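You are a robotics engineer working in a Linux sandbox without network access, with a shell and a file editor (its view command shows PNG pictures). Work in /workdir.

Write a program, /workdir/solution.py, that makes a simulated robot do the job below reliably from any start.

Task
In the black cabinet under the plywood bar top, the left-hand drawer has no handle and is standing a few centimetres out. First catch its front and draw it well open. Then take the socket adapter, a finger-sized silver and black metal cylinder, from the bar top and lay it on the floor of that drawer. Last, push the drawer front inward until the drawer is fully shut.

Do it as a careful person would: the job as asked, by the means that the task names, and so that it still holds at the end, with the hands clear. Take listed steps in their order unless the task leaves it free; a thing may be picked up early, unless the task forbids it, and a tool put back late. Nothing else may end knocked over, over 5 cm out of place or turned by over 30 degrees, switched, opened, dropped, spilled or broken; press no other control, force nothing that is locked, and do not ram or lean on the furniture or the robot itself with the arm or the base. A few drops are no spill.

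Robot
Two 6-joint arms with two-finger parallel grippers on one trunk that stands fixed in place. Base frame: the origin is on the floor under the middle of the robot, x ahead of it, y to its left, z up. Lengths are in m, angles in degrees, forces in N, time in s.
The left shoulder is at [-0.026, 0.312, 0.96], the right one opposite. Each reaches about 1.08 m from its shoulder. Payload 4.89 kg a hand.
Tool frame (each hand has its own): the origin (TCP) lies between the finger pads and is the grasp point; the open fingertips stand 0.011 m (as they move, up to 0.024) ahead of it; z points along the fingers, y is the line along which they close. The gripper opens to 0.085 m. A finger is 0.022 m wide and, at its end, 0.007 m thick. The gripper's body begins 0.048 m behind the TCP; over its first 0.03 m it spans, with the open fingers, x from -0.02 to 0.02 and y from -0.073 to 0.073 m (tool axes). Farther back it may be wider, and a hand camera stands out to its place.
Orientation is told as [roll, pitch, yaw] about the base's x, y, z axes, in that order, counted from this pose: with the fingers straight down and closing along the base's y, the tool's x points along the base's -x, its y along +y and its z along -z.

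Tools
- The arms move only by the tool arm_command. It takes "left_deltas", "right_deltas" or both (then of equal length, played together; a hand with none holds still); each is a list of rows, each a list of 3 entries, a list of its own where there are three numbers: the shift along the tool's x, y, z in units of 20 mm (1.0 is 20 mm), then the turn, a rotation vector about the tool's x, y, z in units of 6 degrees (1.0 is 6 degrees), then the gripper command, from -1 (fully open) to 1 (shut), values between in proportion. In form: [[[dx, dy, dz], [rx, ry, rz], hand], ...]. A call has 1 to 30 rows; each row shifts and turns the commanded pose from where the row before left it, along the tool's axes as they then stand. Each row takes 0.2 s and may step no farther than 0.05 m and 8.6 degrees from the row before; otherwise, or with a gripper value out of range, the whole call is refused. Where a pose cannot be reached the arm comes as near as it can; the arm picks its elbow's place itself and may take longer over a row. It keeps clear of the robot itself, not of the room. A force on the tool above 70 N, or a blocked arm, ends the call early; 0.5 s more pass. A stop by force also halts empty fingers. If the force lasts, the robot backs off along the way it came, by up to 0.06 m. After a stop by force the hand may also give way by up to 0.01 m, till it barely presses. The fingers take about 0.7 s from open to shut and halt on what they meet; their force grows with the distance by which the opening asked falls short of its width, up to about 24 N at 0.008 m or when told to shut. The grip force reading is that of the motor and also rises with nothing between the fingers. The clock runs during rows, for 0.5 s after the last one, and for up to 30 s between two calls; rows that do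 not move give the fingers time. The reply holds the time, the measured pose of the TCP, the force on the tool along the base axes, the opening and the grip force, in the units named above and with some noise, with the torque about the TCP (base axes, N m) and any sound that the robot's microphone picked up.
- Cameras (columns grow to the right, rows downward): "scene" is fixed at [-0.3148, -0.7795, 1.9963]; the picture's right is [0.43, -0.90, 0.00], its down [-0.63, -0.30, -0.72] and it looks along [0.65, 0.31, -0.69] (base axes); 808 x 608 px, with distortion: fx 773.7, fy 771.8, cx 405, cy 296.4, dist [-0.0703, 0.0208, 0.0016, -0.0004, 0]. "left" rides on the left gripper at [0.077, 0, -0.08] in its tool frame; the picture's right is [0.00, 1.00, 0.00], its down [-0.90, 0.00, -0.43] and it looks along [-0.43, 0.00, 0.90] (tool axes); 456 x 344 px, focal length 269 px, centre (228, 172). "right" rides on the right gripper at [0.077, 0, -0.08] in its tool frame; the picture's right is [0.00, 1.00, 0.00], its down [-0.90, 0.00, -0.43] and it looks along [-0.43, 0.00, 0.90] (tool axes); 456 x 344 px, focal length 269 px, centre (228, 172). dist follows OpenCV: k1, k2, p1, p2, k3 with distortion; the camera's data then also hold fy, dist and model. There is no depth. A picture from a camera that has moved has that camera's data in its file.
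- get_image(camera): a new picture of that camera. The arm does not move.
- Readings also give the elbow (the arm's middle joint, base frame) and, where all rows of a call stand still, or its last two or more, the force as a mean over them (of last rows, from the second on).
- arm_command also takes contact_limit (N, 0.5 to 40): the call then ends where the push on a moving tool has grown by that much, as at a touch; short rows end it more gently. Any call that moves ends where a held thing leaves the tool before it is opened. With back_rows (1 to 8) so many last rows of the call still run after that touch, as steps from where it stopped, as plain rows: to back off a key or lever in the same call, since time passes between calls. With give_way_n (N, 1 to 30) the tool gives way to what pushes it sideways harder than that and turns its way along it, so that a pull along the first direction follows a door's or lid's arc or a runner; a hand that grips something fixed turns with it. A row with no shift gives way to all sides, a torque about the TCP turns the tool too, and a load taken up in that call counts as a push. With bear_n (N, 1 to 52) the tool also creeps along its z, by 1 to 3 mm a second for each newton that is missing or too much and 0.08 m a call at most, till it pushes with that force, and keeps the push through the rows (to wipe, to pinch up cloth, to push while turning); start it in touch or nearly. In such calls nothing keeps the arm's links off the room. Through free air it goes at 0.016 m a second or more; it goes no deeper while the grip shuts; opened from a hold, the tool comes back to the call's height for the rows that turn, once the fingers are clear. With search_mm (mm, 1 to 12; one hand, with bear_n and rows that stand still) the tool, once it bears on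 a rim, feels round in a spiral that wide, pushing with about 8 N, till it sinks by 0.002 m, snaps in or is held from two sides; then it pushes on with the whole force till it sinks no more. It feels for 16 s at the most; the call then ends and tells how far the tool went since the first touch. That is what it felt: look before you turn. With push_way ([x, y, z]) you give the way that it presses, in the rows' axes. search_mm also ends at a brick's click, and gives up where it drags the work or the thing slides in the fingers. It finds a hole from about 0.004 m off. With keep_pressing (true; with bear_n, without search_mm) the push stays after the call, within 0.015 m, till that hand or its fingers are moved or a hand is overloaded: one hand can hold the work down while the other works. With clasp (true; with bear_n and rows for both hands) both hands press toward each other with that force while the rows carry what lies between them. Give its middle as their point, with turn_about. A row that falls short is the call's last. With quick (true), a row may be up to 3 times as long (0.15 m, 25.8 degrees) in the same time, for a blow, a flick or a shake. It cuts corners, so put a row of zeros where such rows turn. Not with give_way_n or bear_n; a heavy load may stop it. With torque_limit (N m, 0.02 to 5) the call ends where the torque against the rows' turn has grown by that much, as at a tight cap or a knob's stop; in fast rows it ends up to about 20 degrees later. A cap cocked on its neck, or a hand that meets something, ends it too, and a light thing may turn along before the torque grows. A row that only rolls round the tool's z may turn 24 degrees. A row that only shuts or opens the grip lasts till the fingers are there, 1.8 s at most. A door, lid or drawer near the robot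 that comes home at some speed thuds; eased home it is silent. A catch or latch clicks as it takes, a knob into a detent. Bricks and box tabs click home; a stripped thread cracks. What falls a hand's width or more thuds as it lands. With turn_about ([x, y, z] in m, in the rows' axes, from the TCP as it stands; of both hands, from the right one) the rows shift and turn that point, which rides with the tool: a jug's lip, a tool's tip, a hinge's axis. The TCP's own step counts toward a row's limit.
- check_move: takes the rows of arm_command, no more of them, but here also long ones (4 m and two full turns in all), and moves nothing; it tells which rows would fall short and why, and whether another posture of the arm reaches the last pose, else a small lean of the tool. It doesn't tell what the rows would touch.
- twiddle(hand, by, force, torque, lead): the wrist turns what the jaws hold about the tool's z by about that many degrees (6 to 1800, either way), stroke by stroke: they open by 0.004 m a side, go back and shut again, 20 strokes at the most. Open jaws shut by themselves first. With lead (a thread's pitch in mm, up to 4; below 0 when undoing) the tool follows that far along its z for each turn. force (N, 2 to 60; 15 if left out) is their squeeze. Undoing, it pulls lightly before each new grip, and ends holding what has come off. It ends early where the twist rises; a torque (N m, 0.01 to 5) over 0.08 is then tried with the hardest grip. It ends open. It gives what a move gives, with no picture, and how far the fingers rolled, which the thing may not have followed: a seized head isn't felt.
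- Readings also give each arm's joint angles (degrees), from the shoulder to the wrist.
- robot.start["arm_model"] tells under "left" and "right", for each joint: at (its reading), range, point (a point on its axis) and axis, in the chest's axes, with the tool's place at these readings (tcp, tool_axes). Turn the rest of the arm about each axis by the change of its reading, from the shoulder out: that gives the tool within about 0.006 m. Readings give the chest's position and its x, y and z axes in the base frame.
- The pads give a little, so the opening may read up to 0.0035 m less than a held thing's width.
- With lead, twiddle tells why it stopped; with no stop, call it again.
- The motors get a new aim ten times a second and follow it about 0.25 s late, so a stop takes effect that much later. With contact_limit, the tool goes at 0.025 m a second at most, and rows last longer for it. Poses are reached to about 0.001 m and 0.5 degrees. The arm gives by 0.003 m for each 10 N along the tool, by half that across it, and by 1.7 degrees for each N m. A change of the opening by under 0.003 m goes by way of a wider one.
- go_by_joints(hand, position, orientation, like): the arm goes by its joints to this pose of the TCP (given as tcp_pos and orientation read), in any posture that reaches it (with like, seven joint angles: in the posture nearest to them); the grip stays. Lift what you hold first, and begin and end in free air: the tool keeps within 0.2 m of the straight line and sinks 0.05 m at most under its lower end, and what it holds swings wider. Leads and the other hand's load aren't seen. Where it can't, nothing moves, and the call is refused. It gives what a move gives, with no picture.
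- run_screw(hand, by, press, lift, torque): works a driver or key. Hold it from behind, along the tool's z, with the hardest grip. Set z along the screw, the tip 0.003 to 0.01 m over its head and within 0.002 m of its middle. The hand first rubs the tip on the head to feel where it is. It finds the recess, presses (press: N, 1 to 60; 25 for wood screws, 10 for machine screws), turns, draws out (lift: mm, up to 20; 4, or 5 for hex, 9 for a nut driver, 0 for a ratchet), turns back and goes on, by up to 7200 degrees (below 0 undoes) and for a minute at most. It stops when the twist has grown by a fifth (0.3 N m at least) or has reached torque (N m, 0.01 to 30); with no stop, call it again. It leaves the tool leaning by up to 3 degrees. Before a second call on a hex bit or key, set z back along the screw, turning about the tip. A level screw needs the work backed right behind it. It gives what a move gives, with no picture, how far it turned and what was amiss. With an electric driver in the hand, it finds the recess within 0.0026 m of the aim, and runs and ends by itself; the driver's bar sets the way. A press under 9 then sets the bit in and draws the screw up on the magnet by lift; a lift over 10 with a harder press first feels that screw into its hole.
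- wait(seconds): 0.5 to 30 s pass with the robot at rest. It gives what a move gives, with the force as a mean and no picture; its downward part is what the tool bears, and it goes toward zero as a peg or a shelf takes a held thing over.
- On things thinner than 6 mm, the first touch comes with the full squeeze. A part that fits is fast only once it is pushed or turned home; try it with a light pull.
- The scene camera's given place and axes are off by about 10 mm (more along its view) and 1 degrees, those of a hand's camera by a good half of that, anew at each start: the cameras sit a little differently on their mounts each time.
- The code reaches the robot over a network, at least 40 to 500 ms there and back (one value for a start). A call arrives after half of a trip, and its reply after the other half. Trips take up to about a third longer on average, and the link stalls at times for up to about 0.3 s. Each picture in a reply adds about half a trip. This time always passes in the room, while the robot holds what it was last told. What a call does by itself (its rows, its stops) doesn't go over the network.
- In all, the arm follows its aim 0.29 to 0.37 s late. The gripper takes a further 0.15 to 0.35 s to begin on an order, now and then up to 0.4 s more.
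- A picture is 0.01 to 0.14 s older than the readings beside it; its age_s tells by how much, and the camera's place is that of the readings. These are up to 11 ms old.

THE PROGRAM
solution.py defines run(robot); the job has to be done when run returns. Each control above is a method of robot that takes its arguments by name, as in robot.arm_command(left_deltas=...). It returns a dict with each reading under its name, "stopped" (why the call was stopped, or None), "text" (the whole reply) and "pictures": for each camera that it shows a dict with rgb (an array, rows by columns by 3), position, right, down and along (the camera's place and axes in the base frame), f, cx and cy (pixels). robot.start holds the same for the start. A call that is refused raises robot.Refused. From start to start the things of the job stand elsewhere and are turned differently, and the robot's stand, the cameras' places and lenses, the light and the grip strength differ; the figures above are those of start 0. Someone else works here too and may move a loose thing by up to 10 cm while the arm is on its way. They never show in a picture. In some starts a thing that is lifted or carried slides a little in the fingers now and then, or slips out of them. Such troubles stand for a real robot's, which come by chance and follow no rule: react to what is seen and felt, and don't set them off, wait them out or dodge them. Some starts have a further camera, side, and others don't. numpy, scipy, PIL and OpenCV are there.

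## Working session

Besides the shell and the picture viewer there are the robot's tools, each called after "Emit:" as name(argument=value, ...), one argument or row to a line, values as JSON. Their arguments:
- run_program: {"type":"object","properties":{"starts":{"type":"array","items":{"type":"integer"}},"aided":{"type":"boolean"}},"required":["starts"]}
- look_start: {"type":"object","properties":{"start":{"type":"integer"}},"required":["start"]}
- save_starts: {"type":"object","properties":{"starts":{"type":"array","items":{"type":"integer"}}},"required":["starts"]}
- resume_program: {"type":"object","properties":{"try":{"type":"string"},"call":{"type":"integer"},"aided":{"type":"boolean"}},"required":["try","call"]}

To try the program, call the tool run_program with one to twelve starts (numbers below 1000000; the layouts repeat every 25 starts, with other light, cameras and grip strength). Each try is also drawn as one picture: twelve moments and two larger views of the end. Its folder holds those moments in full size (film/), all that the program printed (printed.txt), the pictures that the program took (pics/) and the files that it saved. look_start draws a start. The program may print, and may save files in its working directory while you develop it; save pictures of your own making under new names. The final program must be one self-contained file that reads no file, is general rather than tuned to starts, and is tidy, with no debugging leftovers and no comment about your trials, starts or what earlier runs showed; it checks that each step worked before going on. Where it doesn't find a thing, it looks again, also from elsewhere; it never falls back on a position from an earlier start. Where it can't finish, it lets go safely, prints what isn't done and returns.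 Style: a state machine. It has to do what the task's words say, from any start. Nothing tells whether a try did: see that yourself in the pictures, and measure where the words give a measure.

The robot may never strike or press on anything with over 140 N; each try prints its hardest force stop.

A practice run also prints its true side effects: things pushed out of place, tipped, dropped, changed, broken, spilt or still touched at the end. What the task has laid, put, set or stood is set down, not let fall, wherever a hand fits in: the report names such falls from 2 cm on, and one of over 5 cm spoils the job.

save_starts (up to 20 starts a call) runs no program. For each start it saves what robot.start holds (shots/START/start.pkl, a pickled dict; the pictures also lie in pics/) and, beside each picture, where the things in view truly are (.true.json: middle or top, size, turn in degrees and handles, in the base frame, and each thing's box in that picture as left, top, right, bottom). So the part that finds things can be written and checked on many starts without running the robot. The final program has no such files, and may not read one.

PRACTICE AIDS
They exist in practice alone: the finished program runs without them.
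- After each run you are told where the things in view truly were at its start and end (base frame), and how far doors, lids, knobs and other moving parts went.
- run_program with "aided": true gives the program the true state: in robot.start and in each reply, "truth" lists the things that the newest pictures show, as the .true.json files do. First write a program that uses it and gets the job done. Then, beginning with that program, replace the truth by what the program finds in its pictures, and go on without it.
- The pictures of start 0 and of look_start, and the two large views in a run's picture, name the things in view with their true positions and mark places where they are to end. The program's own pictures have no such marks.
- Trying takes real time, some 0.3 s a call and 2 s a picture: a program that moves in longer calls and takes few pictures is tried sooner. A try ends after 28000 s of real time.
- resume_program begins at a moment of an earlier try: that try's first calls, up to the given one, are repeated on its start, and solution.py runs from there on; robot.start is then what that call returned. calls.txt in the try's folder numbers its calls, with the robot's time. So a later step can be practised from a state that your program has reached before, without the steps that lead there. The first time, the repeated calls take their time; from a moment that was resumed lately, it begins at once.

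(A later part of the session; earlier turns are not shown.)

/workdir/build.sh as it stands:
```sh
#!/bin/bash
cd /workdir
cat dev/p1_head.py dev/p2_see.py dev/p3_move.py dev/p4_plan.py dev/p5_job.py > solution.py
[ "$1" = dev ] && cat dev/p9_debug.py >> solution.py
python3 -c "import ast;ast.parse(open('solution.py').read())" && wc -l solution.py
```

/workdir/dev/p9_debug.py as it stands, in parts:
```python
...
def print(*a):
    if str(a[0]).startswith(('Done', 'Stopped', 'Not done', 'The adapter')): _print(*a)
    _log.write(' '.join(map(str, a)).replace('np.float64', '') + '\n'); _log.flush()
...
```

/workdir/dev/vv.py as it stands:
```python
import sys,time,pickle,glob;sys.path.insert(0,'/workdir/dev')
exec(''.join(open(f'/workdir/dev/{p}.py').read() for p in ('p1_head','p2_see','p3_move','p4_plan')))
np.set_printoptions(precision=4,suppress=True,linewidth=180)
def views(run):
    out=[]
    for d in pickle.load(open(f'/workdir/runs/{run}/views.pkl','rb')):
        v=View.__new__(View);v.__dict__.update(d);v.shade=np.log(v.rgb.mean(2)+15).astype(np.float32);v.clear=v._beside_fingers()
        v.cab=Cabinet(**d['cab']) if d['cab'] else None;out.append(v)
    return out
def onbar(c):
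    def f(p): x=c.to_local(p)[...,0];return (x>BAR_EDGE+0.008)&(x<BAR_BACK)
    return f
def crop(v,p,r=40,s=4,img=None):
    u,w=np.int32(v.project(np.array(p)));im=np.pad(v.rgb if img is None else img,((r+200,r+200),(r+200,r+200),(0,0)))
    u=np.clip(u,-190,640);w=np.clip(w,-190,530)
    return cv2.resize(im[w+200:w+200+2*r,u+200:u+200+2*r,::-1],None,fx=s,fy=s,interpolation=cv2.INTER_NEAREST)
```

Emit:
run_program(
  starts=[26,27,28,30,36,40,41,46,47,24],
)

```text
start 26: the program crashed; ended at 72 s after 27 calls; force stops 0; side effects: socket driver is still touched; picture: runs/013_start26/film.png
truly, at the start (base frame, m): far black cabinet left drawer middle [0.877, 0.084, 0.749], slid to 0.06 (shut 0.0, open 0.36); socket adapter middle [0.965, 0.087, 1.091], turned 85.0 degrees
truly, at the end (base frame, m): far black cabinet left drawer middle [0.585, 0.084, 0.749], slid to 0.3513 (shut 0.0, open 0.36); socket adapter middle [0.965, 0.087, 1.091], turned 85.0 degrees; far black cabinet left drawer floor top [0.616, 0.083, 0.722], turned -90.0 degrees; bar clamp middle [1.066, -0.004, 0.927], turned -176.0 degrees; bar clamp jaw middle [1.054, 0.202, 0.927], slid to 0.0 (shut -0.08, open 0.1); bar clamp release button middle [1.024, 0.227, 0.927], slid to -0.0 (shut 0.0, open 0.004); bar clamp middle [1.082, 0.219, 0.927], turned 3.0 degrees; bar clamp middle [1.148, -0.169, 0.927], turned -172.0 degrees; long drill bit middle [1.047, -0.261, 0.917], turned -172.0 degrees
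truly, parts that move: far black cabinet left drawer slides from 0 (shut) to 360 (open) mm: 60 at the start, 60 to 351.3 on the way, 351.3 at the end; bar clamp release button slides from 0 (shut) to 4 (open) mm: -0 at the start, -0 to -0 on the way, -0 at the end; bar clamp jaw slides from -80 (shut) to 100 (open) mm: 0 at the start, 0 to 0 on the way, 0 at the end; far black cabinet left door turns from 0 (shut) to 105 (open) degrees: 0 at the start, 0 to 0 on the way, 0 at the end
Traceback (most recent call last):
  File "solution.py", line 1151, in run
    try: _run(robot)
         ~~~~^^^^^^^
  File "solution.py", line 1094, in run
    job.run()
    ~~~~~~~^^
  File "solution.py", line 797, in run
    state = getattr(self, state)()
  File "solution.py", line 1160, in _drop_carry
    rng = np.random.default_rng(int(self.robot.start['pictures']['left']['rgb'].sum()))
                                    ^^^^^^^^^^
AttributeError: 'Job' object has no attribute 'robot'

start 27: the program crashed; ended at 78 s after 30 calls; force stops 0; side effects: socket driver is still touched; picture: runs/013_start27/film.png
truly, at the start (base frame, m): far black cabinet left drawer middle [0.827, 0.134, 0.749], slid to 0.06 (shut 0.0, open 0.36); socket adapter middle [0.881, 0.021, 1.091], turned 75.0 degrees
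truly, at the end (base frame, m): far black cabinet left drawer middle [0.537, 0.134, 0.749], slid to 0.35 (shut 0.0, open 0.36); socket adapter middle [0.881, 0.021, 1.091], turned 75.0 degrees; far black cabinet left drawer floor top [0.567, 0.133, 0.722], turned -90.0 degrees; bar clamp jaw middle [0.905, 0.063, 0.927], slid to 0.0 (shut -0.08, open 0.1); bar clamp middle [0.878, 0.046, 0.927], turned -176.0 degrees; bar clamp trigger middle [0.961, -0.046, 0.927], slid to -0.0 (shut 0.0, open 0.01); bar clamp trigger middle [0.884, 0.119, 0.927], slid to -0.0 (shut 0.0, open 0.01); bar clamp middle [0.96, -0.119, 0.927], turned -172.0 degrees; bar clamp jaw middle [0.986, -0.1, 0.927], slid to 0.0 (shut -0.08, open 0.1); bar clamp trigger middle [0.886, 0.197, 0.927], slid to -0.0 (shut 0.0, open 0.01); long drill bit middle [0.859, -0.211, 0.917], turned -172.0 degrees; bar clamp jaw middle [0.866, 0.252, 0.927], slid to 0.0 (shut -0.08, open 0.1); bar clamp release button middle [0.836, 0.277, 0.927], slid to -0.0 (shut 0.0, open 0.004); bar clamp middle [0.894, 0.269, 0.927], turned 3.0 degrees
truly, parts that move: far black cabinet left drawer slides from 0 (shut) to 360 (open) mm: 60 at the start, 60 to 350 on the way, 350 at the end; bar clamp release button slides from 0 (shut) to 4 (open) mm: -0 at the start, -0 to -0 on the way, -0 at the end; bar clamp jaw slides from -80 (shut) to 100 (open) mm: 0 at the start, 0 to 0 on the way, 0 at the end; bar clamp trigger slides from 0 (shut) to 10 (open) mm: -0 at the start, -0 to -0 on the way, -0 at the end
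Traceback (most recent call last):
  File "solution.py", line 1151, in run
    try: _run(robot)
         ~~~~^^^^^^^
  File "solution.py", line 1094, in run
    job.run()
    ~~~~~~~^^
  File "solution.py", line 797, in run
    state = getattr(self, state)()
  File "solution.py", line 1160, in _drop_carry
    rng = np.random.default_rng(int(self.robot.start['pictures']['left']['rgb'].sum()))
                                    ^^^^^^^^^^
AttributeError: 'Job' object has no attribute 'robot'

start 28: the program crashed; ended at 82 s after 27 calls; force stops 0; side effects: socket driver is still touched; picture: runs/013_start28/film.png
truly, at the start (base frame, m): far black cabinet left drawer middle [0.877, 0.134, 0.749], slid to 0.06 (shut 0.0, open 0.36); socket adapter middle [0.941, 0.237, 1.091], turned -132.0 degrees
truly, at the end (base frame, m): far black cabinet left drawer middle [0.584, 0.134, 0.749], slid to 0.3529 (shut 0.0, open 0.36); socket adapter middle [0.94, 0.236, 1.091], turned -133.0 degrees; far black cabinet left drawer floor top [0.614, 0.132, 0.722], turned -90.0 degrees; bar clamp middle [0.906, 0.192, 0.927], turned 3.0 degrees; bar clamp jaw middle [0.878, 0.175, 0.927], slid to 0.0 (shut -0.08, open 0.1); bar clamp release button middle [0.848, 0.2, 0.927], slid to -0.0 (shut 0.0, open 0.004); bar clamp trigger middle [0.898, 0.119, 0.927], slid to -0.0 (shut 0.0, open 0.01); bar clamp trigger middle [0.896, 0.041, 0.927], slid to -0.0 (shut 0.0, open 0.01); bar clamp jaw middle [0.917, -0.014, 0.927], slid to 0.0 (shut -0.08, open 0.1); bar clamp middle [0.89, -0.031, 0.927], turned -176.0 degrees; bar clamp trigger middle [0.973, -0.124, 0.927], slid to -0.0 (shut 0.0, open 0.01)
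truly, parts that move: far black cabinet left drawer slides from 0 (shut) to 360 (open) mm: 60 at the start, 60 to 352.9 on the way, 352.9 at the end; bar clamp release button slides from 0 (shut) to 4 (open) mm: -0 at the start, -0 to -0 on the way, -0 at the end; bar clamp jaw slides from -80 (shut) to 100 (open) mm: 0 at the start, 0 to 0 on the way, 0 at the end; bar clamp trigger slides from 0 (shut) to 10 (open) mm: -0 at the start, -0 to -0 on the way, -0 at the end
Traceback (most recent call last):
  File "solution.py", line 1151, in run
    try: _run(robot)
         ~~~~^^^^^^^
  File "solution.py", line 1094, in run
    job.run()
    ~~~~~~~^^
  File "solution.py", line 797, in run
    state = getattr(self, state)()
  File "solution.py", line 1160, in _drop_carry
    rng = np.random.default_rng(int(self.robot.start['pictures']['left']['rgb'].sum()))
                                    ^^^^^^^^^^
AttributeError: 'Job' object has no attribute 'robot'

start 30: the program crashed; ended at 72 s after 27 calls; force stops 0; side effects: socket driver is still touched; picture: runs/013_start30/film.png
truly, at the start (base frame, m): far black cabinet left drawer middle [0.777, -0.066, 0.749], slid to 0.06 (shut 0.0, open 0.36); socket adapter middle [0.951, -0.343, 1.091], turned -27.0 degrees; far black cabinet left drawer floor top [0.807, -0.067, 0.722], turned -90.0 degrees
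truly, at the end (base frame, m): far black cabinet left drawer middle [0.484, -0.066, 0.749], slid to 0.3529 (shut 0.0, open 0.36); socket adapter middle [0.951, -0.344, 1.091], turned -28.0 degrees; far black cabinet left drawer floor top [0.514, -0.067, 0.722], turned -90.0 degrees; bar clamp jaw middle [0.898, -0.346, 0.927], slid to 0.0 (shut -0.08, open 0.1); bar clamp trigger middle [0.873, -0.292, 0.927], slid to -0.0 (shut 0.0, open 0.01); bar clamp middle [0.872, -0.365, 0.927], turned -172.0 degrees; bar clamp jaw middle [0.817, -0.183, 0.927], slid to 0.0 (shut -0.08, open 0.1); long drill bit middle [0.771, -0.457, 0.917], turned -172.0 degrees; bar clamp trigger middle [0.796, -0.127, 0.927], slid to -0.0 (shut 0.0, open 0.01); bar clamp middle [0.79, -0.2, 0.927], turned -176.0 degrees; bar clamp trigger middle [0.798, -0.049, 0.927], slid to -0.0 (shut 0.0, open 0.01); bar clamp middle [0.806, 0.023, 0.927], turned 3.0 degrees; far black cabinet right drawer middle [0.837, -0.504, 0.749], slid to 0.0 (shut 0.0, open 0.36); bar clamp jaw middle [0.778, 0.006, 0.927], slid to 0.0 (shut -0.08, open 0.1); bar clamp release button middle [0.748, 0.031, 0.927], slid to -0.0 (shut 0.0, open 0.004)
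truly, parts that move: far black cabinet left drawer slides from 0 (shut) to 360 (open) mm: 60 at the start, 60 to 352.9 on the way, 352.9 at the end; bar clamp jaw slides from -80 (shut) to 100 (open) mm: 0 at the start, 0 to 0 on the way, 0 at the end; bar clamp trigger slides from 0 (shut) to 10 (open) mm: -0 at the start, -0 to -0 on the way, -0 at the end; bar clamp release button slides from 0 (shut) to 4 (open) mm: -0 at the start, -0 to -0 on the way, -0 at the end; far black cabinet right drawer slides from 0 (shut) to 360 (open) mm: 0 at the start, 0 to 0 on the way, 0 at the end
Traceback (most recent call last):
  File "solution.py", line 1151, in run
    try: _run(robot)
         ~~~~^^^^^^^
  File "solution.py", line 1094, in run
    job.run()
    ~~~~~~~^^
  File "solution.py", line 797, in run
    state = getattr(self, state)()
  File "solution.py", line 1160, in _drop_carry
    rng = np.random.default_rng(int(self.robot.start['pictures']['left']['rgb'].sum()))
                                    ^^^^^^^^^^
AttributeError: 'Job' object has no attribute 'robot'

start 36: the program crashed; ended at 85 s after 34 calls; force stops 0; side effects: socket driver is still touched; picture: runs/013_start36/film.png
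truly, at the start (base frame, m): far black cabinet left drawer middle [0.827, 0.184, 0.749], slid to 0.06 (shut 0.0, open 0.36); socket adapter middle [0.812, 0.073, 1.091], turned -58.0 degrees
truly, at the end (base frame, m): far black cabinet left drawer middle [0.537, 0.184, 0.749], slid to 0.3496 (shut 0.0, open 0.36); socket adapter middle [0.902, 0.083, 1.09], turned -32.0 degrees; far black cabinet left drawer floor top [0.567, 0.183, 0.722], turned -90.0 degrees; bar clamp middle [0.994, 0.096, 0.927], turned -176.0 degrees; long drill bit middle [0.975, -0.161, 0.917], turned -172.0 degrees
truly, parts that move: far black cabinet left drawer slides from 0 (shut) to 360 (open) mm: 60 at the start, 60 to 349.6 on the way, 349.6 at the end; bar clamp jaw slides from -80 (shut) to 100 (open) mm: 0 at the start, 0 to 0 on the way, 0 at the end; bar clamp trigger slides from 0 (shut) to 10 (open) mm: -0 at the start, -0 to -0 on the way, -0 at the end; far black cabinet left door turns from 0 (shut) to 105 (open) degrees: 0 at the start, 0 to 0 on the way, 0 at the end
Traceback (most recent call last):
  File "solution.py", line 1151, in run
    try: _run(robot)
         ~~~~^^^^^^^
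  File "solution.py", line 1094, in run
    job.run()
    ~~~~~~~^^
  File "solution.py", line 797, in run
    state = getattr(self, state)()
  File "solution.py", line 1160, in _drop_carry
    rng = np.random.default_rng(int(self.robot.start['pictures']['left']['rgb'].sum()))
                                    ^^^^^^^^^^
AttributeError: 'Job' object has no attribute 'robot'

start 40: the program crashed; ended at 82 s after 32 calls; force stops 0; side effects: socket driver is still touched; picture: runs/013_start40/film.png
truly, at the start (base frame, m): far black cabinet left drawer middle [0.827, -0.216, 0.749], slid to 0.06 (shut 0.0, open 0.36); socket adapter middle [0.99, -0.118, 1.091], turned 32.0 degrees; far black cabinet left drawer floor top [0.857, -0.217, 0.722], turned -90.0 degrees
truly, at the end (base frame, m): far black cabinet left drawer middle [0.535, -0.216, 0.749], slid to 0.3515 (shut 0.0, open 0.36); socket adapter middle [1.011, -0.189, 1.09], turned 1.0 degrees; far black cabinet left drawer floor top [0.565, -0.217, 0.722], turned -90.0 degrees; bar clamp middle [0.856, -0.248, 0.927], turned 3.0 degrees; bar clamp jaw middle [0.828, -0.265, 0.927], slid to 0.0 (shut -0.08, open 0.1); bar clamp trigger middle [0.848, -0.32, 0.927], slid to -0.0 (shut 0.0, open 0.01); bar clamp release button middle [0.798, -0.24, 0.927], slid to -0.0 (shut 0.0, open 0.004); bar clamp trigger middle [0.846, -0.398, 0.927], slid to -0.0 (shut 0.0, open 0.01); bar clamp jaw middle [0.867, -0.454, 0.927], slid to 0.0 (shut -0.08, open 0.1); bar clamp middle [0.84, -0.471, 0.927], turned -176.0 degrees; bar clamp trigger middle [0.923, -0.563, 0.927], slid to -0.0 (shut 0.0, open 0.01)
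truly, parts that move: far black cabinet left drawer slides from 0 (shut) to 360 (open) mm: 60 at the start, 60 to 351.5 on the way, 351.5 at the end; bar clamp trigger slides from 0 (shut) to 10 (open) mm: -0 at the start, -0 to -0 on the way, -0 at the end; bar clamp release button slides from 0 (shut) to 4 (open) mm: -0 at the start, -0 to -0 on the way, -0 at the end; bar clamp jaw slides from -80 (shut) to 100 (open) mm: 0 at the start, 0 to 0 on the way, 0 at the end
Traceback (most recent call last):
  File "solution.py", line 1151, in run
    try: _run(robot)
         ~~~~^^^^^^^
  File "solution.py", line 1094, in run
    job.run()
    ~~~~~~~^^
  File "solution.py", line 797, in run
    state = getattr(self, state)()
  File "solution.py", line 1160, in _drop_carry
    rng = np.random.default_rng(int(self.robot.start['pictures']['left']['rgb'].sum()))
                                    ^^^^^^^^^^
AttributeError: 'Job' object has no attribute 'robot'

start 41: the program crashed; ended at 67 s after 27 calls; force stops 0; side effects: socket driver is still touched; picture: runs/013_start41/film.png
truly, at the start (base frame, m): far black cabinet left drawer middle [0.877, 0.084, 0.749], slid to 0.06 (shut 0.0, open 0.36); socket adapter middle [0.868, 0.291, 1.091], turned 124.0 degrees; far black cabinet left drawer floor top [0.907, 0.082, 0.722], turned -90.0 degrees
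truly, at the end (base frame, m): far black cabinet left drawer middle [0.587, 0.084, 0.749], slid to 0.35 (shut 0.0, open 0.36); socket adapter middle [0.869, 0.292, 1.091], turned 125.0 degrees; far black cabinet left drawer floor top [0.617, 0.082, 0.722], turned -90.0 degrees; bar clamp release button middle [0.848, 0.048, 0.927], slid to -0.0 (shut 0.0, open 0.004); bar clamp jaw middle [0.878, 0.023, 0.927], slid to 0.0 (shut -0.08, open 0.1); bar clamp middle [0.906, 0.04, 0.927], turned 3.0 degrees; bar clamp trigger middle [0.898, -0.033, 0.927], slid to -0.0 (shut 0.0, open 0.01); bar clamp trigger middle [0.896, -0.111, 0.927], slid to -0.0 (shut 0.0, open 0.01); drawer pull middle [0.687, 0.16, 0.727], turned -88.0 degrees
truly, parts that move: far black cabinet left drawer slides from 0 (shut) to 360 (open) mm: 60 at the start, 60 to 350 on the way, 350 at the end; bar clamp release button slides from 0 (shut) to 4 (open) mm: -0 at the start, -0 to -0 on the way, -0 at the end; bar clamp jaw slides from -80 (shut) to 100 (open) mm: 0 at the start, 0 to 0 on the way, 0 at the end; bar clamp trigger slides from 0 (shut) to 10 (open) mm: -0 at the start, -0 to -0 on the way, -0 at the end
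Traceback (most recent call last):
  File "solution.py", line 1151, in run
    try: _run(robot)
         ~~~~^^^^^^^
  File "solution.py", line 1094, in run
    job.run()
    ~~~~~~~^^
  File "solution.py", line 797, in run
    state = getattr(self, state)()
  File "solution.py", line 1160, in _drop_carry
    rng = np.random.default_rng(int(self.robot.start['pictures']['left']['rgb'].sum()))
                                    ^^^^^^^^^^
AttributeError: 'Job' object has no attribute 'robot'

start 46: the program crashed; ended at 74 s after 27 calls; force stops 0; side effects: socket driver is still touched; picture: runs/013_start46/film.png
truly, at the start (base frame, m): far black cabinet left drawer middle [0.827, 0.134, 0.749], slid to 0.06 (shut 0.0, open 0.36); socket adapter middle [0.948, 0.104, 1.091], turned -74.0 degrees; far black cabinet left drawer floor top [0.857, 0.132, 0.722], turned -90.0 degrees
truly, at the end (base frame, m): far black cabinet left drawer middle [0.536, 0.134, 0.749], slid to 0.3507 (shut 0.0, open 0.36); socket adapter middle [0.948, 0.105, 1.091], turned -73.0 degrees; far black cabinet left drawer floor top [0.566, 0.132, 0.722], turned -90.0 degrees; bar clamp middle [0.856, 0.155, 0.927], turned 3.0 degrees; bar clamp trigger middle [0.848, 0.082, 0.927], slid to -0.0 (shut 0.0, open 0.01); bar clamp jaw middle [0.828, 0.138, 0.927], slid to 0.0 (shut -0.08, open 0.1); bar clamp trigger middle [0.846, 0.004, 0.927], slid to -0.0 (shut 0.0, open 0.01); bar clamp release button middle [0.798, 0.163, 0.927], slid to -0.0 (shut 0.0, open 0.004); bar clamp jaw middle [0.867, -0.051, 0.927], slid to 0.0 (shut -0.08, open 0.1); bar clamp middle [0.84, -0.068, 0.927], turned -176.0 degrees; bar clamp trigger middle [0.923, -0.161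, 0.927], slid to -0.0 (shut 0.0, open 0.01); bar clamp jaw middle [0.948, -0.214, 0.927], slid to 0.0 (shut -0.08, open 0.1); bar clamp middle [0.921, -0.233, 0.927], turned -172.0 degrees
truly, parts that move: far black cabinet left drawer slides from 0 (shut) to 360 (open) mm: 60 at the start, 60 to 350.7 on the way, 350.7 at the end; bar clamp release button slides from 0 (shut) to 4 (open) mm: -0 at the start, -0 to -0 on the way, -0 at the end; bar clamp jaw slides from -80 (shut) to 100 (open) mm: 0 at the start, 0 to 0 on the way, 0 at the end; bar clamp trigger slides from 0 (shut) to 10 (open) mm: -0 at the start, -0 to -0 on the way, -0 at the end
Traceback (most recent call last):
  File "solution.py", line 1151, in run
    try: _run(robot)
         ~~~~^^^^^^^
  File "solution.py", line 1094, in run
    job.run()
    ~~~~~~~^^
  File "solution.py", line 797, in run
    state = getattr(self, state)()
  File "solution.py", line 1160, in _drop_carry
    rng = np.random.default_rng(int(self.robot.start['pictures']['left']['rgb'].sum()))
                                    ^^^^^^^^^^
AttributeError: 'Job' object has no attribute 'robot'

start 47: the program crashed; ended at 69 s after 27 calls; force stops 0; side effects: socket driver is still touched; picture: runs/013_start47/film.png
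truly, at the start (base frame, m): far black cabinet left drawer middle [0.827, 0.084, 0.749], slid to 0.06 (shut 0.0, open 0.36); socket adapter middle [0.966, 0.199, 1.091], turned -110.0 degrees; far black cabinet left drawer floor top [0.857, 0.082, 0.722], turned -90.0 degrees
truly, at the end (base frame, m): far black cabinet left drawer middle [0.537, 0.084, 0.749], slid to 0.35 (shut 0.0, open 0.36); socket adapter middle [0.967, 0.201, 1.091], turned -110.0 degrees; far black cabinet left drawer floor top [0.567, 0.082, 0.722], turned -90.0 degrees; bar clamp jaw middle [0.932, 0.202, 0.927], slid to 0.0 (shut -0.08, open 0.1); bar clamp trigger middle [0.952, 0.146, 0.927], slid to -0.0 (shut 0.0, open 0.01); bar clamp middle [0.96, 0.219, 0.927], turned 3.0 degrees; bar clamp trigger middle [0.95, 0.068, 0.927], slid to -0.0 (shut 0.0, open 0.01); bar clamp jaw middle [0.971, 0.013, 0.927], slid to 0.0 (shut -0.08, open 0.1); bar clamp middle [0.944, -0.004, 0.927], turned -176.0 degrees; bar clamp middle [1.025, -0.169, 0.927], turned -172.0 degrees
truly, parts that move: far black cabinet left drawer slides from 0 (shut) to 360 (open) mm: 60 at the start, 60 to 350 on the way, 350 at the end; bar clamp jaw slides from -80 (shut) to 100 (open) mm: 0 at the start, 0 to 0 on the way, 0 at the end; bar clamp trigger slides from 0 (shut) to 10 (open) mm: -0 at the start, -0 to -0 on the way, -0 at the end; far black cabinet left door turns from 0 (shut) to 105 (open) degrees: 0 at the start, 0 to 0 on the way, 0 at the end
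Traceback (most recent call last):
  File "solution.py", line 1151, in run
    try: _run(robot)
         ~~~~^^^^^^^
  File "solution.py", line 1094, in run
    job.run()
    ~~~~~~~^^
  File "solution.py", line 797, in run
    state = getattr(self, state)()
  File "solution.py", line 1160, in _drop_carry
    rng = np.random.default_rng(int(self.robot.start['pictures']['left']['rgb'].sum()))
                                    ^^^^^^^^^^
AttributeError: 'Job' object has no attribute 'robot'

start 24: the program crashed; ended at 70 s after 27 calls; force stops 0; side effects: socket driver is still touched; picture: runs/013_start24/film.png
truly, at the start (base frame, m): far black cabinet left drawer middle [0.777, -0.066, 0.749], slid to 0.06 (shut 0.0, open 0.36); socket adapter middle [0.986, -0.153, 1.091], turned 93.0 degrees; far black cabinet left drawer floor top [0.807, -0.067, 0.722], turned -90.0 degrees
truly, at the end (base frame, m): far black cabinet left drawer middle [0.485, -0.066, 0.749], slid to 0.3513 (shut 0.0, open 0.36); socket adapter middle [0.986, -0.153, 1.091], turned 93.0 degrees; far black cabinet left drawer floor top [0.516, -0.067, 0.722], turned -90.0 degrees; bar clamp jaw middle [0.994, -0.137, 0.927], slid to 0.0 (shut -0.08, open 0.1); bar clamp trigger middle [0.973, -0.081, 0.927], slid to -0.0 (shut 0.0, open 0.01); bar clamp middle [0.967, -0.154, 0.927], turned -176.0 degrees; bar clamp trigger middle [1.05, -0.246, 0.927], slid to -0.0 (shut 0.0, open 0.01); bar clamp trigger middle [0.975, -0.003, 0.927], slid to -0.0 (shut 0.0, open 0.01); bar clamp middle [1.049, -0.319, 0.927], turned -172.0 degrees; bar clamp jaw middle [1.075, -0.3, 0.927], slid to 0.0 (shut -0.08, open 0.1); bar clamp jaw middle [0.955, 0.052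, 0.927], slid to 0.0 (shut -0.08, open 0.1); bar clamp middle [0.983, 0.069, 0.927], turned 3.0 degrees; bar clamp release button middle [0.925, 0.077, 0.927], slid to -0.0 (shut 0.0, open 0.004); long drill bit middle [0.948, -0.411, 0.917], turned -172.0 degrees
truly, parts that move: far black cabinet left drawer slides from 0 (shut) to 360 (open) mm: 60 at the start, 60 to 351.3 on the way, 351.3 at the end; bar clamp release button slides from 0 (shut) to 4 (open) mm: -0 at the start, -0 to -0 on the way, -0 at the end; bar clamp trigger slides from 0 (shut) to 10 (open) mm: -0 at the start, -0 to -0 on the way, -0 at the end; bar clamp jaw slides from -80 (shut) to 100 (open) mm: 0 at the start, 0 to 0 on the way, 0 at the end; far black cabinet left door turns from 0 (shut) to 105 (open) degrees: 0 at the start, 0 to 0 on the way, 0 at the end
Traceback (most recent call last):
  File "solution.py", line 1151, in run
    try: _run(robot)
         ~~~~^^^^^^^
  File "solution.py", line 1094, in run
    job.run()
    ~~~~~~~^^
  File "solution.py", line 797, in run
    state = getattr(self, state)()
  File "solution.py", line 1160, in _drop_carry
    rng = np.random.default_rng(int(self.robot.start['pictures']['left']['rgb'].sum()))
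                                    ^^^^^^^^^^
AttributeError: 'Job' object has no attribute 'robot'
```

```bash
cd /workdir && sed -i 's/self.robot.start/self.hand.robot.start/' dev/p9_drop.py && ./build.sh dev; cat dev/p9_drop.py >> solution.py; echo "DROP_XS=[0.06,0.05,0.04,0.03,0.01,-0.03,-0.08]; COLLECT=False" >> solution.py; python3 -m pyflakes solution.py 2>&1 | head
```

```text
1152 solution.py
python3.13: No module named pyflakes
```

Emit:
run_program(
  starts=[26,28,30,47],
)

```text
start 26: the program ran to its end; ended at 190 s after 79 calls; force stops 0; side effects: none; picture: runs/014_start26/film.png
truly, at the start (base frame, m): far black cabinet left drawer middle [0.877, 0.084, 0.749], slid to 0.06 (shut 0.0, open 0.36); socket adapter middle [0.965, 0.087, 1.091], turned 85.0 degrees
truly, at the end (base frame, m): far black cabinet left drawer middle [0.937, 0.084, 0.749], slid to -0.0 (shut 0.0, open 0.36); socket adapter middle [1.075, 0.147, 0.732], turned 87.0 degrees
truly, parts that move: far black cabinet left drawer slides from 0 (shut) to 360 (open) mm: 60 at the start, -0 to 350.9 on the way, -0 at the end; bar clamp release button slides from 0 (shut) to 4 (open) mm: -0 at the start, -0 to -0 on the way, -0 at the end; bar clamp jaw slides from -80 (shut) to 100 (open) mm: 0 at the start, 0 to 0 on the way, 0 at the end; far black cabinet left door turns from 0 (shut) to 105 (open) degrees: 0 at the start, 0 to 0 on the way, 0 at the end; bar clamp trigger slides from 0 (shut) to 10 (open) mm: -0 at the start, -0 to -0 on the way, -0 at the end
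Done: the adapter lies in the drawer, and the drawer is shut.

start 28: the program ran to its end; ended at 192 s after 65 calls; force stops 0; side effects: none; picture: runs/014_start28/film.png
truly, at the start (base frame, m): far black cabinet left drawer middle [0.877, 0.134, 0.749], slid to 0.06 (shut 0.0, open 0.36); socket adapter middle [0.941, 0.237, 1.091], turned -132.0 degrees
truly, at the end (base frame, m): far black cabinet left drawer middle [0.937, 0.134, 0.749], slid to -0.0 (shut 0.0, open 0.36); socket adapter middle [1.084, 0.197, 0.732], turned -179.0 degrees
truly, parts that move: far black cabinet left drawer slides from 0 (shut) to 360 (open) mm: 60 at the start, -0 to 352.9 on the way, -0 at the end; bar clamp release button slides from 0 (shut) to 4 (open) mm: -0 at the start, -0 to -0 on the way, -0 at the end; bar clamp jaw slides from -80 (shut) to 100 (open) mm: 0 at the start, 0 to 0 on the way, 0 at the end; bar clamp trigger slides from 0 (shut) to 10 (open) mm: -0 at the start, -0 to -0 on the way, -0 at the end; far black cabinet left door turns from 0 (shut) to 105 (open) degrees: 0 at the start, 0 to 0 on the way, 0 at the end
Done: the adapter lies in the drawer, and the drawer is shut.

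start 30: the program ran to its end; ended at 198 s after 81 calls; force stops 0; side effects: drawer pull was pushed out of place; socket driver was dropped, not set down; socket adapter was let fall 35 cm into its place; picture: runs/014_start30/film.png
truly, at the start (base frame, m): far black cabinet left drawer middle [0.777, -0.066, 0.749], slid to 0.06 (shut 0.0, open 0.36); socket adapter middle [0.951, -0.343, 1.091], turned -27.0 degrees; far black cabinet left drawer floor top [0.807, -0.067, 0.722], turned -90.0 degrees
truly, at the end (base frame, m): far black cabinet left drawer middle [0.837, -0.066, 0.749], slid to -0.0 (shut 0.0, open 0.36); socket adapter middle [0.915, -0.118, 0.732], turned 89.0 degrees
truly, parts that move: far black cabinet left drawer slides from 0 (shut) to 360 (open) mm: 60 at the start, -0 to 354.8 on the way, -0 at the end; bar clamp jaw slides from -80 (shut) to 100 (open) mm: 0 at the start, 0 to 0 on the way, 0 at the end; bar clamp trigger slides from 0 (shut) to 10 (open) mm: -0 at the start, -0 to -0 on the way, -0 at the end; bar clamp release button slides from 0 (shut) to 4 (open) mm: -0 at the start, -0 to -0 on the way, -0 at the end; far black cabinet right drawer slides from 0 (shut) to 360 (open) mm: 0 at the start, 0 to 0 on the way, 0 at the end
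Done: the adapter lies in the drawer, and the drawer is shut.

start 47: the program ran to its end; ended at 199 s after 88 calls; force stops 0; side effects: none; picture: runs/014_start47/film.png
truly, at the start (base frame, m): far black cabinet left drawer middle [0.827, 0.084, 0.749], slid to 0.06 (shut 0.0, open 0.36); socket adapter middle [0.966, 0.199, 1.091], turned -110.0 degrees; far black cabinet left drawer floor top [0.857, 0.082, 0.722], turned -90.0 degrees
truly, at the end (base frame, m): far black cabinet left drawer middle [0.887, 0.084, 0.749], slid to -0.0 (shut 0.0, open 0.36); socket adapter middle [1.029, 0.137, 0.732], turned -88.0 degrees
truly, parts that move: far black cabinet left drawer slides from 0 (shut) to 360 (open) mm: 60 at the start, -0 to 349.5 on the way, -0 at the end; bar clamp jaw slides from -80 (shut) to 100 (open) mm: 0 at the start, 0 to 0 on the way, 0 at the end; bar clamp trigger slides from 0 (shut) to 10 (open) mm: -0 at the start, -0 to -0 on the way, -0 at the end; bar clamp release button slides from 0 (shut) to 4 (open) mm: -0 at the start, -0 to -0 on the way, -0 at the end; far black cabinet left door turns from 0 (shut) to 105 (open) degrees: 0 at the start, 0 to 0 on the way, 0 at the end
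Done: the adapter lies in the drawer, and the drawer is shut.
```

```bash
cd /workdir && sed -n '/DROP/,$p' runs/014_start30/log.txt | cut -c1-230 | grep -v '^   view' | head -70
```

```text
   DROP at -0.07381445467304197 row 17
   r 22  at [-0.1745 -0.0716  1.1308] F [-0.1, 0.2, 0.3] w 0.0849 t 88.1   ['heard: thud, thud']
   r 3  at [-0.1744 -0.0715  1.1309] F [-0.7, -0.8, 0.1] w 0.0 t 90.7   
   r 8  at [-0.2371 -0.0694  1.2198] F [0.2, 0.3, -0.3] w 0.0 t 93.1   
   r 3  at [-0.2371 -0.0694  1.2198] F [-0.8, 0.0, -0.4] w 0.085 t 95.4   
== find_adapter
   r 7  at [-0.0793 -0.0731  1.3311] F [-0.7, 1.0, -0.7] w 0.085 t 97.6   
    find_adapter None 0.0s
   r 6  at [-0.0806 -0.2184  1.3306] F [-0.1, 0.6, -0.3] w 0.085 t 99.8   
    find_adapter None 0.2s
   r 10  at [-0.0798  0.0821  1.3312] F [0.3, -0.3, 0.4] w 0.085 t 103.0   
    find_adapter None 0.7s
   r 8  at [-0.189   0.0004  1.1612] F [-0.4, -0.9, -1.0] w 0.085 t 106.4   
   r 5  at [-0.1909 -0.0006  1.0782] F [0.1, 1.2, 0.3] w 0.085 t 108.2   
    find_adapter Adapter(middle=array([ 0.6259, -0.0399,  0.733 ]), heading=(307.0), ground=0.722) 1.2s
== map_floor
   r 3  at [-0.1906  0.0004  1.0801] F [0.1, 0.7, -0.6] w 0.085 t 111.1   
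== hover
   r 15  at [-0.3631 -0.4282  1.3008] F [0.0, -0.1, 0.5] w 0.085 t 115.5   
   l 15  at [-0.0614  0.2016  1.1986] F [0.2, 0.3, 0.2] w 0.0852 t 119.3   
    fit_mount [ 0.0006 -0.0012 -0.0002 -0.0007  0.0023  0.0021] 0.6s
   l 8  at [-0.119  -0.0082  1.1617] F [0.2, 0.3, -0.7] w 0.0852 t 122.5   
   l 11  at [-0.0908 -0.0069  0.8302] F [0.2, 0.4, 0.0] w 0.0852 t 125.7   
    find_adapter Adapter(middle=array([ 0.6281, -0.0368,  0.733 ]), heading=(308.5), ground=0.722) 0.8s
    left 90 Hold(point=array([ 0.6281, -0.0368,  0.733 ]), heading=(398.5), lean=34) Hold(point=array([ 0.5624, -0.1195,  0.733 ]), heading=(-0.12721555419479952), lean=30) [-0.1033 -0.049   0.733 ]
== grip
   l 6  at [-0.0601  0.0155  0.7827] F [-1.0, 0.0, -0.3] w 0.0852 t 128.7   
    find_adapter Adapter(middle=array([ 0.6277, -0.0365,  0.733 ]), heading=(309.0), ground=0.722) 0.5s
   l 5  at [-0.0554  0.0208  0.7665] F [-0.4, 0.3, 0.2] w 0.0852 t 131.3   
   l 12 4 at [-0.0423  0.031   0.741 ] F [-0.2, -0.4, 0.3] w 0.0852 t 134.5   
   l 3  at [-0.0424  0.0309  0.7413] F [0.1, 0.2, 2.7] w 0.0747 t 137.0   
== carry
   l 6  at [-0.055   0.0201  0.765 ] F [-0.8, -0.3, -1.2] w 0.0747 t 139.1   
   l 16  at [-0.1229 -0.05    0.7677] F [-1.1, -0.5, -0.6] w 0.0747 t 143.4   
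== set_down
   l 15 3 at [-0.1086 -0.0474  0.7421] F [0.2, 0.1, 0.8] w 0.0747 t 147.1 stopped in row 15 (left hand): the force on the tool changed by as much as was asked; the commanded pose now l  
   l 3  at [-0.1088 -0.0474  0.7421] F [-0.2, -0.3, -0.1] w 0.0855 t 149.2   
   l 15  at [-0.2375 -0.0468  0.9622] F [-1.1, 0.0, 0.5] w 0.0855 t 153.0   
== check_drawer
   l 8  at [-0.1901  0.0011  1.0791] F [-0.5, 0.6, 0.2] w 0.0855 t 155.4   
    find_adapter Adapter(middle=array([ 0.5592, -0.1199,  0.733 ]), heading=(268.5), ground=0.722) 0.8s
== push_shut
   l 9  at [-0.4058 -0.0018  0.9708] F [-1.0, -0.1, -0.1] w 0.0855 t 159.0   
   l 3  at [-0.4058 -0.0018  0.9708] F [0.1, 0.6, 0.4] w 0.0 t 161.2   
   l 7  at [-0.4083 -0.001   0.8895] F [-0.6, 0.3, 0.5] w 0.0 t 163.4   
   l 4 5 at [-0.4064  0.0007  0.8421] F [0.3, 0.4, -0.1] w 0.0 t 166.6   
   l 12 15 at [-0.0579  0.0018  0.8369] F [-4.1, -1.3, 0.3] w 0.0 t 181.8   
   l 30 10 at [-0.0399  0.0005  0.8388] F [-0.4, 0.5, -0.7] w 0.0 t 186.6 stopped in row 21 (left hand): the force on the tool changed by as much as was asked; the commanded pose now l  
   l 5  at [-0.0688 -0.0001  0.84  ] F [-0.1, 0.1, 0.2] w 0.0 t 188.4   
   l 10  at [-0.1509  0.0005  0.968 ] F [0.2, -0.3, 1.1] w 0.0 t 191.2   
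   l 3  at [-0.1509  0.0005  0.968 ] F [0.9, 0.8, 0.0] w 0.0852 t 193.5   
    Cabinet(x=(0.6658753556115333), y=(-0.07068336568250919), yaw=(-0.12721555419479952), opening=0.0)
== clear_away
   l 20  at [-0.3676  0.5688  1.3017] F [-1.0, 1.0, -0.3] w 0.0852 t 198.3   
Done: the adapter lies in the drawer, and the drawer is shut.
```

```bash
cd /workdir && for s in 26 28 47; do echo "#### $s"; sed -n '/DROP/,/== push/p' runs/014_start$s/log.txt | cut -c1-200 | grep -E '^==|DROP|find_ad|Hold|stopped' ; done
```

```text
#### 26
   DROP at 0.012972828606646246 row 7
== find_adapter
    find_adapter None 0.0s
    find_adapter None 0.0s
    find_adapter None 0.0s
    find_adapter Adapter(middle=array([0.6306, 0.085 , 0.733 ]), heading=(183.75), ground=0.722) 1.0s
== map_floor
== hover
    find_adapter Adapter(middle=array([0.6299, 0.085 , 0.733 ]), heading=(186.25), ground=0.722) 0.4s
    left 90 Hold(point=array([0.6299, 0.085 , 0.733 ]), heading=(276.25), lean=2) Hold(point=array([0.7314, 0.1473, 0.733 ]), heading=(0.1531666609067358), lean=30) [-0.0345  0.065   0.733 ]
== grip
    find_adapter Adapter(middle=array([0.6315, 0.0831, 0.733 ]), heading=(194.5), ground=0.722) 0.3s
== hover
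    find_adapter Adapter(middle=array([0.6317, 0.0855, 0.733 ]), heading=(185.5), ground=0.722) 0.4s
    left 0 Hold(point=array([0.6218, 0.0806, 0.733 ]), heading=(374.5), lean=26) Hold(point=array([0.7254, 0.1473, 0.733 ]), heading=(0.1531666609067358), lean=np.int64(26)) [-0.0405  0.065   0.733 ]
== hover
    find_adapter Adapter(middle=array([0.6301, 0.085 , 0.733 ]), heading=(186.0), ground=0.722) 1.5s
    left 90 Hold(point=array([0.6301, 0.085 , 0.733 ]), heading=(276.0), lean=2) Hold(point=array([0.7314, 0.1473, 0.733 ]), heading=(0.1531666609067358), lean=30) [-0.0345  0.065   0.733 ]
== grip
    find_adapter Adapter(middle=array([0.6304, 0.0853, 0.733 ]), heading=(189.25), ground=0.722) 0.3s
   l 11 4 at [-0.1352  0.0037  0.7426] F [0.3, 0.0, 1.2] w 0.0853 t 125.8 stopped in row 10 (left hand): the force on the tool changed by as much as was asked; the commanded pose now l  
== carry
== set_down
   l 15 3 at [-0.0434  0.0648  0.7471] F [0.4, 0.5, 0.6] w 0.0758 t 138.3 stopped in row 10 (left hand): the force on the tool changed by as much as was asked; the commanded pose now l  
== check_drawer
    find_adapter Adapter(middle=array([0.7229, 0.1448, 0.733 ]), heading=(267.0), ground=0.722) 0.6s
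== push_shut
#### 28
   DROP at 0.0243938565428471 row 7
== find_adapter
    find_adapter Adapter(middle=array([0.8542, 0.2321, 1.091 ]), heading=(61.5), ground=1.08) 0.2s
== hover
    find_adapter Adapter(middle=array([0.8547, 0.2331, 1.091 ]), heading=(60.0), ground=1.08) 0.3s
    left 0 Hold(point=array([0.8597, 0.2418, 1.091 ]), heading=(60.0), lean=38) Hold(point=array([0.7439, 0.1983, 0.733 ]), heading=(0.13845748369398525), lean=np.int64(38)) [-0.0219  0.065   0.733 ]
== grip
    find_adapter Adapter(middle=array([0.8552, 0.2346, 1.091 ]), heading=(61.5), ground=1.08) 0.3s
== carry
== set_down
   l 15 3 at [-0.0357  0.0645  0.7514] F [1.0, -0.1, 0.2] w 0.0204 t 132.0 stopped in row 13 (left hand): the force on the tool changed by as much as was asked; the commanded pose now l  
== check_drawer
    find_adapter Adapter(middle=array([0.7293, 0.1978, 0.733 ]), heading=(0.75), ground=0.722) 0.7s
== push_shut
#### 47
   DROP at 0.022412256350653696 row 13
== find_adapter
    find_adapter None 0.0s
    find_adapter None 0.0s
    find_adapter None 0.0s
    find_adapter None 0.5s
    find_adapter None 1.2s
    find_adapter None 1.2s
    find_adapter Adapter(middle=array([0.7435, 0.1818, 0.925 ]), heading=(93.75), ground=0.914) 1.5s
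== map_floor
== hover
    find_adapter Adapter(middle=array([0.745 , 0.1813, 0.925 ]), heading=(94.5), ground=0.914) 0.8s
    left 90 Hold(point=array([0.745 , 0.1813, 0.925 ]), heading=(364.5), lean=26) Hold(point=array([0.6803, 0.1382, 0.733 ]), heading=(0.14962696400271117), lean=30) [-0.0364  0.053   0.733 ]
== grip
    find_adapter Adapter(middle=array([0.746 , 0.1809, 0.925 ]), heading=(93.0), ground=0.914) 1.0s
== carry
== set_down
   l 15 3 at [-0.0408  0.0524  0.7412] F [0.7, 0.0, -0.1] w 0.0752 t 148.9 stopped in row 15 (left hand): the force on the tool changed by as much as was asked; the commanded pose now l  
== check_drawer
    find_adapter Adapter(middle=array([0.6776, 0.1387, 0.733 ]), heading=(92.25), ground=0.722) 0.6s
== push_shut
```

```bash
cd /workdir && ./build.sh dev; cat dev/p9_drop.py >> solution.py; echo "DROP_XS=[-0.075]; COLLECT=False" >> solution.py
```

```text
1152 solution.py
```

Emit:
run_program(
  starts=[26,36,41,47],
)

```text
start 26: the program ran to its end; ended at 171 s after 65 calls; force stops 0; side effects: none; picture: runs/015_start26/film.png
truly, at the start (base frame, m): far black cabinet left drawer middle [0.877, 0.084, 0.749], slid to 0.06 (shut 0.0, open 0.36); socket adapter middle [0.965, 0.087, 1.091], turned 85.0 degrees
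truly, at the end (base frame, m): far black cabinet left drawer middle [0.937, 0.084, 0.749], slid to -0.0 (shut 0.0, open 0.36); socket adapter middle [1.083, 0.146, 0.732], turned -180.0 degrees
truly, parts that move: far black cabinet left drawer slides from 0 (shut) to 360 (open) mm: 60 at the start, -0 to 351.2 on the way, -0 at the end; bar clamp release button slides from 0 (shut) to 4 (open) mm: -0 at the start, -0 to -0 on the way, -0 at the end; bar clamp jaw slides from -80 (shut) to 100 (open) mm: 0 at the start, 0 to 0 on the way, 0 at the end; far black cabinet left door turns from 0 (shut) to 105 (open) degrees: 0 at the start, 0 to 0 on the way, 0 at the end; bar clamp trigger slides from 0 (shut) to 10 (open) mm: -0 at the start, -0 to -0 on the way, -0 at the end
Done: the adapter lies in the drawer, and the drawer is shut.

start 36: the program ran to its end; ended at 189 s after 73 calls; force stops 0; side effects: none; picture: runs/015_start36/film.png
truly, at the start (base frame, m): far black cabinet left drawer middle [0.827, 0.184, 0.749], slid to 0.06 (shut 0.0, open 0.36); socket adapter middle [0.812, 0.073, 1.091], turned -58.0 degrees
truly, at the end (base frame, m): far black cabinet left drawer middle [0.887, 0.184, 0.749], slid to -0.0 (shut 0.0, open 0.36); socket adapter middle [1.024, 0.135, 0.732], turned 91.0 degrees
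truly, parts that move: far black cabinet left drawer slides from 0 (shut) to 360 (open) mm: 60 at the start, -0 to 350.4 on the way, -0 at the end; bar clamp jaw slides from -80 (shut) to 100 (open) mm: 0 at the start, 0 to 0 on the way, 0 at the end; bar clamp trigger slides from 0 (shut) to 10 (open) mm: -0 at the start, -0 to -0 on the way, -0 at the end; far black cabinet left door turns from 0 (shut) to 105 (open) degrees: 0 at the start, 0 to 0 on the way, 0 at the end; far black cabinet right drawer slides from 0 (shut) to 360 (open) mm: 0 at the start, 0 to 0 on the way, 0 at the end
Done: the adapter lies in the drawer, and the drawer is shut.

start 41: the program ran to its end; ended at 135 s after 55 calls; force stops 0; side effects: socket driver was dropped, not set down; socket adapter was let fall 38 cm into its place; picture: runs/015_start41/film.png
truly, at the start (base frame, m): far black cabinet left drawer middle [0.877, 0.084, 0.749], slid to 0.06 (shut 0.0, open 0.36); socket adapter middle [0.868, 0.291, 1.091], turned 124.0 degrees; far black cabinet left drawer floor top [0.907, 0.082, 0.722], turned -90.0 degrees
truly, at the end (base frame, m): far black cabinet left drawer middle [0.937, 0.084, 0.749], slid to 0.0 (shut 0.0, open 0.36); socket adapter middle [1.043, 0.195, 0.738], turned 168.0 degrees
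truly, parts that move: far black cabinet left drawer slides from 0 (shut) to 360 (open) mm: 60 at the start, -0 to 350.1 on the way, 0 at the end; bar clamp release button slides from 0 (shut) to 4 (open) mm: -0 at the start, -0 to -0 on the way, -0 at the end; bar clamp jaw slides from -80 (shut) to 100 (open) mm: 0 at the start, 0 to 0 on the way, 0 at the end; bar clamp trigger slides from 0 (shut) to 10 (open) mm: -0 at the start, -0 to -0 on the way, -0 at the end
The adapter fell into the drawer and can't be taken up to be laid afresh.
Not done: lay the adapter in it.

start 47: the program ran to its end; ended at 175 s after 73 calls; force stops 0; side effects: none; picture: runs/015_start47/film.png
truly, at the start (base frame, m): far black cabinet left drawer middle [0.827, 0.084, 0.749], slid to 0.06 (shut 0.0, open 0.36); socket adapter middle [0.966, 0.199, 1.091], turned -110.0 degrees; far black cabinet left drawer floor top [0.857, 0.082, 0.722], turned -90.0 degrees
truly, at the end (base frame, m): far black cabinet left drawer middle [0.887, 0.084, 0.749], slid to -0.0 (shut 0.0, open 0.36); socket adapter middle [1.026, 0.025, 0.732], turned 90.0 degrees
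truly, parts that move: far black cabinet left drawer slides from 0 (shut) to 360 (open) mm: 60 at the start, -0 to 349.7 on the way, -0 at the end; bar clamp jaw slides from -80 (shut) to 100 (open) mm: 0 at the start, 0 to 0 on the way, 0 at the end; bar clamp trigger slides from 0 (shut) to 10 (open) mm: -0 at the start, -0 to -0 on the way, -0 at the end; far black cabinet left door turns from 0 (shut) to 105 (open) degrees: 0 at the start, 0 to 0 on the way, 0 at the end; bar clamp release button slides from 0 (shut) to 4 (open) mm: -0 at the start, -0 to -0 on the way, -0 at the end
Done: the adapter lies in the drawer, and the drawer is shut.
```

```bash
cd /workdir && for s in 26 36 41 47; do echo "#### $s"; sed -n '/DROP/,/== push/p' runs/015_start$s/log.txt | cut -c1-200 | grep -E '^==|DROP|find_ad|Hold|stopped|heard' ; done; python3 - <<'E'
exec(open('dev/vv.py').read())
V=views('015_start41');print(len(V))
cv2.imwrite('pics/m.png',np.hstack([cv2.resize(v.rgb[:,:,::-1],None,fx=1.5,fy=1.5,interpolation=cv2.INTER_CUBIC) for v in (V[4],V[-1])]))
E
```

```text
#### 26
   DROP at -0.08191332687771222 row 12
   l 17  at [-0.0167  0.0258  1.121 ] F [1.9, 0.5, -0.9] w 0.0 t 75.1 stopped in row 11 (left hand): the held thing left the tool; the commanded pose is now the measured one  
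== find_adapter
    find_adapter Adapter(middle=array([0.8422, 0.0837, 1.091 ]), heading=(273.0), ground=1.08) 0.2s
== hover
    find_adapter Adapter(middle=array([0.8432, 0.0827, 1.091 ]), heading=(272.25), ground=1.08) 0.4s
    left 0 Hold(point=array([0.8436, 0.0727, 1.091 ]), heading=(272.25), lean=38) Hold(point=array([0.7452, 0.1474, 0.733 ]), heading=(0.16577875292319993), lean=np.int64(38)) [-0.0207  0.065   0.733 
== grip
    find_adapter Adapter(middle=array([0.8432, 0.0817, 1.091 ]), heading=(272.25), ground=1.08) 0.4s
== carry
== set_down
   l 16 3 at [-0.0332  0.0641  0.749 ] F [1.1, 0.6, -0.3] w 0.0205 t 115.8 stopped in row 16 (left hand): the force on the tool changed by as much as was asked; the commanded pose now l  
== check_drawer
    find_adapter Adapter(middle=array([0.7302, 0.1451, 0.733 ]), heading=(361.25), ground=0.722) 1.5s
== push_shut
#### 36
   DROP at -0.0777705683530007 row 18
   l 23  at [-0.1564  0.051   1.1328] F [0.1, 0.2, -0.7] w 0.0852 t 80.2   ['heard: thud']
== find_adapter
    find_adapter None 0.0s
    find_adapter None 0.0s
    find_adapter None 0.0s
    find_adapter Adapter(middle=array([0.5466, 0.204 , 0.733 ]), heading=(124.75), ground=0.722) 1.5s
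== map_floor
== hover
    find_adapter Adapter(middle=array([0.546 , 0.2045, 0.733 ]), heading=(124.75), ground=0.722) 1.6s
    left 90 Hold(point=array([0.546 , 0.2045, 0.733 ]), heading=(214.75), lean=2) Hold(point=array([0.6767, 0.1357, 0.733 ]), heading=(0.13617618556746697), lean=30) [-0.0404 -0.049   0.733 ]
== grip
    find_adapter Adapter(middle=array([0.5461, 0.204 , 0.733 ]), heading=(124.0), ground=0.722) 1.0s
   l 11 4 at [-0.1712  0.0198  0.7426] F [-0.2, -0.2, -0.2] w 0.0852 t 120.0 stopped in row 10 (left hand): the force on the tool changed by as much as was asked; the commanded pose now l  
== carry
== set_down
   l 15 3 at [-0.0468 -0.0491  0.7454] F [0.2, -1.0, 0.6] w 0.0754 t 136.2 stopped in row 11 (left hand): the force on the tool changed by as much as was asked; the commanded pose now l  
== check_drawer
    find_adapter Adapter(middle=array([0.6712, 0.1362, 0.733 ]), heading=(270.0), ground=0.722) 1.6s
== push_shut
#### 41
   DROP at -0.06984970393838204 row 17
   l 22  at [-0.1677  0.0663  1.1315] F [0.3, 0.1, 0.0] w 0.0852 t 73.2   ['heard: thud']
== find_adapter
    find_adapter None 0.0s
    find_adapter None 0.0s
    find_adapter None 0.0s
    find_adapter Adapter(middle=array([0.6933, 0.1994, 0.733 ]), heading=(-5.25), ground=0.722) 1.1s
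== map_floor
== hover
== push_shut
#### 47
   DROP at -0.0779828908268624 row 17
   l 22  at [-0.1685  0.0591  1.126 ] F [-0.4, 0.3, 0.3] w 0.0851 t 75.9   ['heard: thud, thud']
== find_adapter
    find_adapter None 0.0s
    find_adapter None 0.0s
    find_adapter None 0.0s
    find_adapter Adapter(middle=array([0.6717, 0.1188, 0.733 ]), heading=(297.75), ground=0.722) 1.2s
== map_floor
== hover
    find_adapter Adapter(middle=array([0.6717, 0.1183, 0.733 ]), heading=(298.5), ground=0.722) 0.7s
    left 90 Hold(point=array([0.6717, 0.1183, 0.733 ]), heading=(388.5), lean=26) Hold(point=array([0.676 , 0.0242, 0.733 ]), heading=(0.1663852579130071), lean=30) [-0.0409 -0.061   0.733 ]
== grip
    find_adapter Adapter(middle=array([0.6731, 0.1183, 0.733 ]), heading=(297.0), ground=0.722) 0.5s
== carry
== set_down
   l 15 3 at [-0.0457 -0.0603  0.7411] F [-0.5, 0.3, 0.2] w 0.0753 t 125.0 stopped in row 15 (left hand): the force on the tool changed by as much as was asked; the commanded pose now l  
== check_drawer
    find_adapter Adapter(middle=array([0.6744, 0.0267, 0.733 ]), heading=(269.25), ground=0.722) 1.3s
== push_shut
15
```

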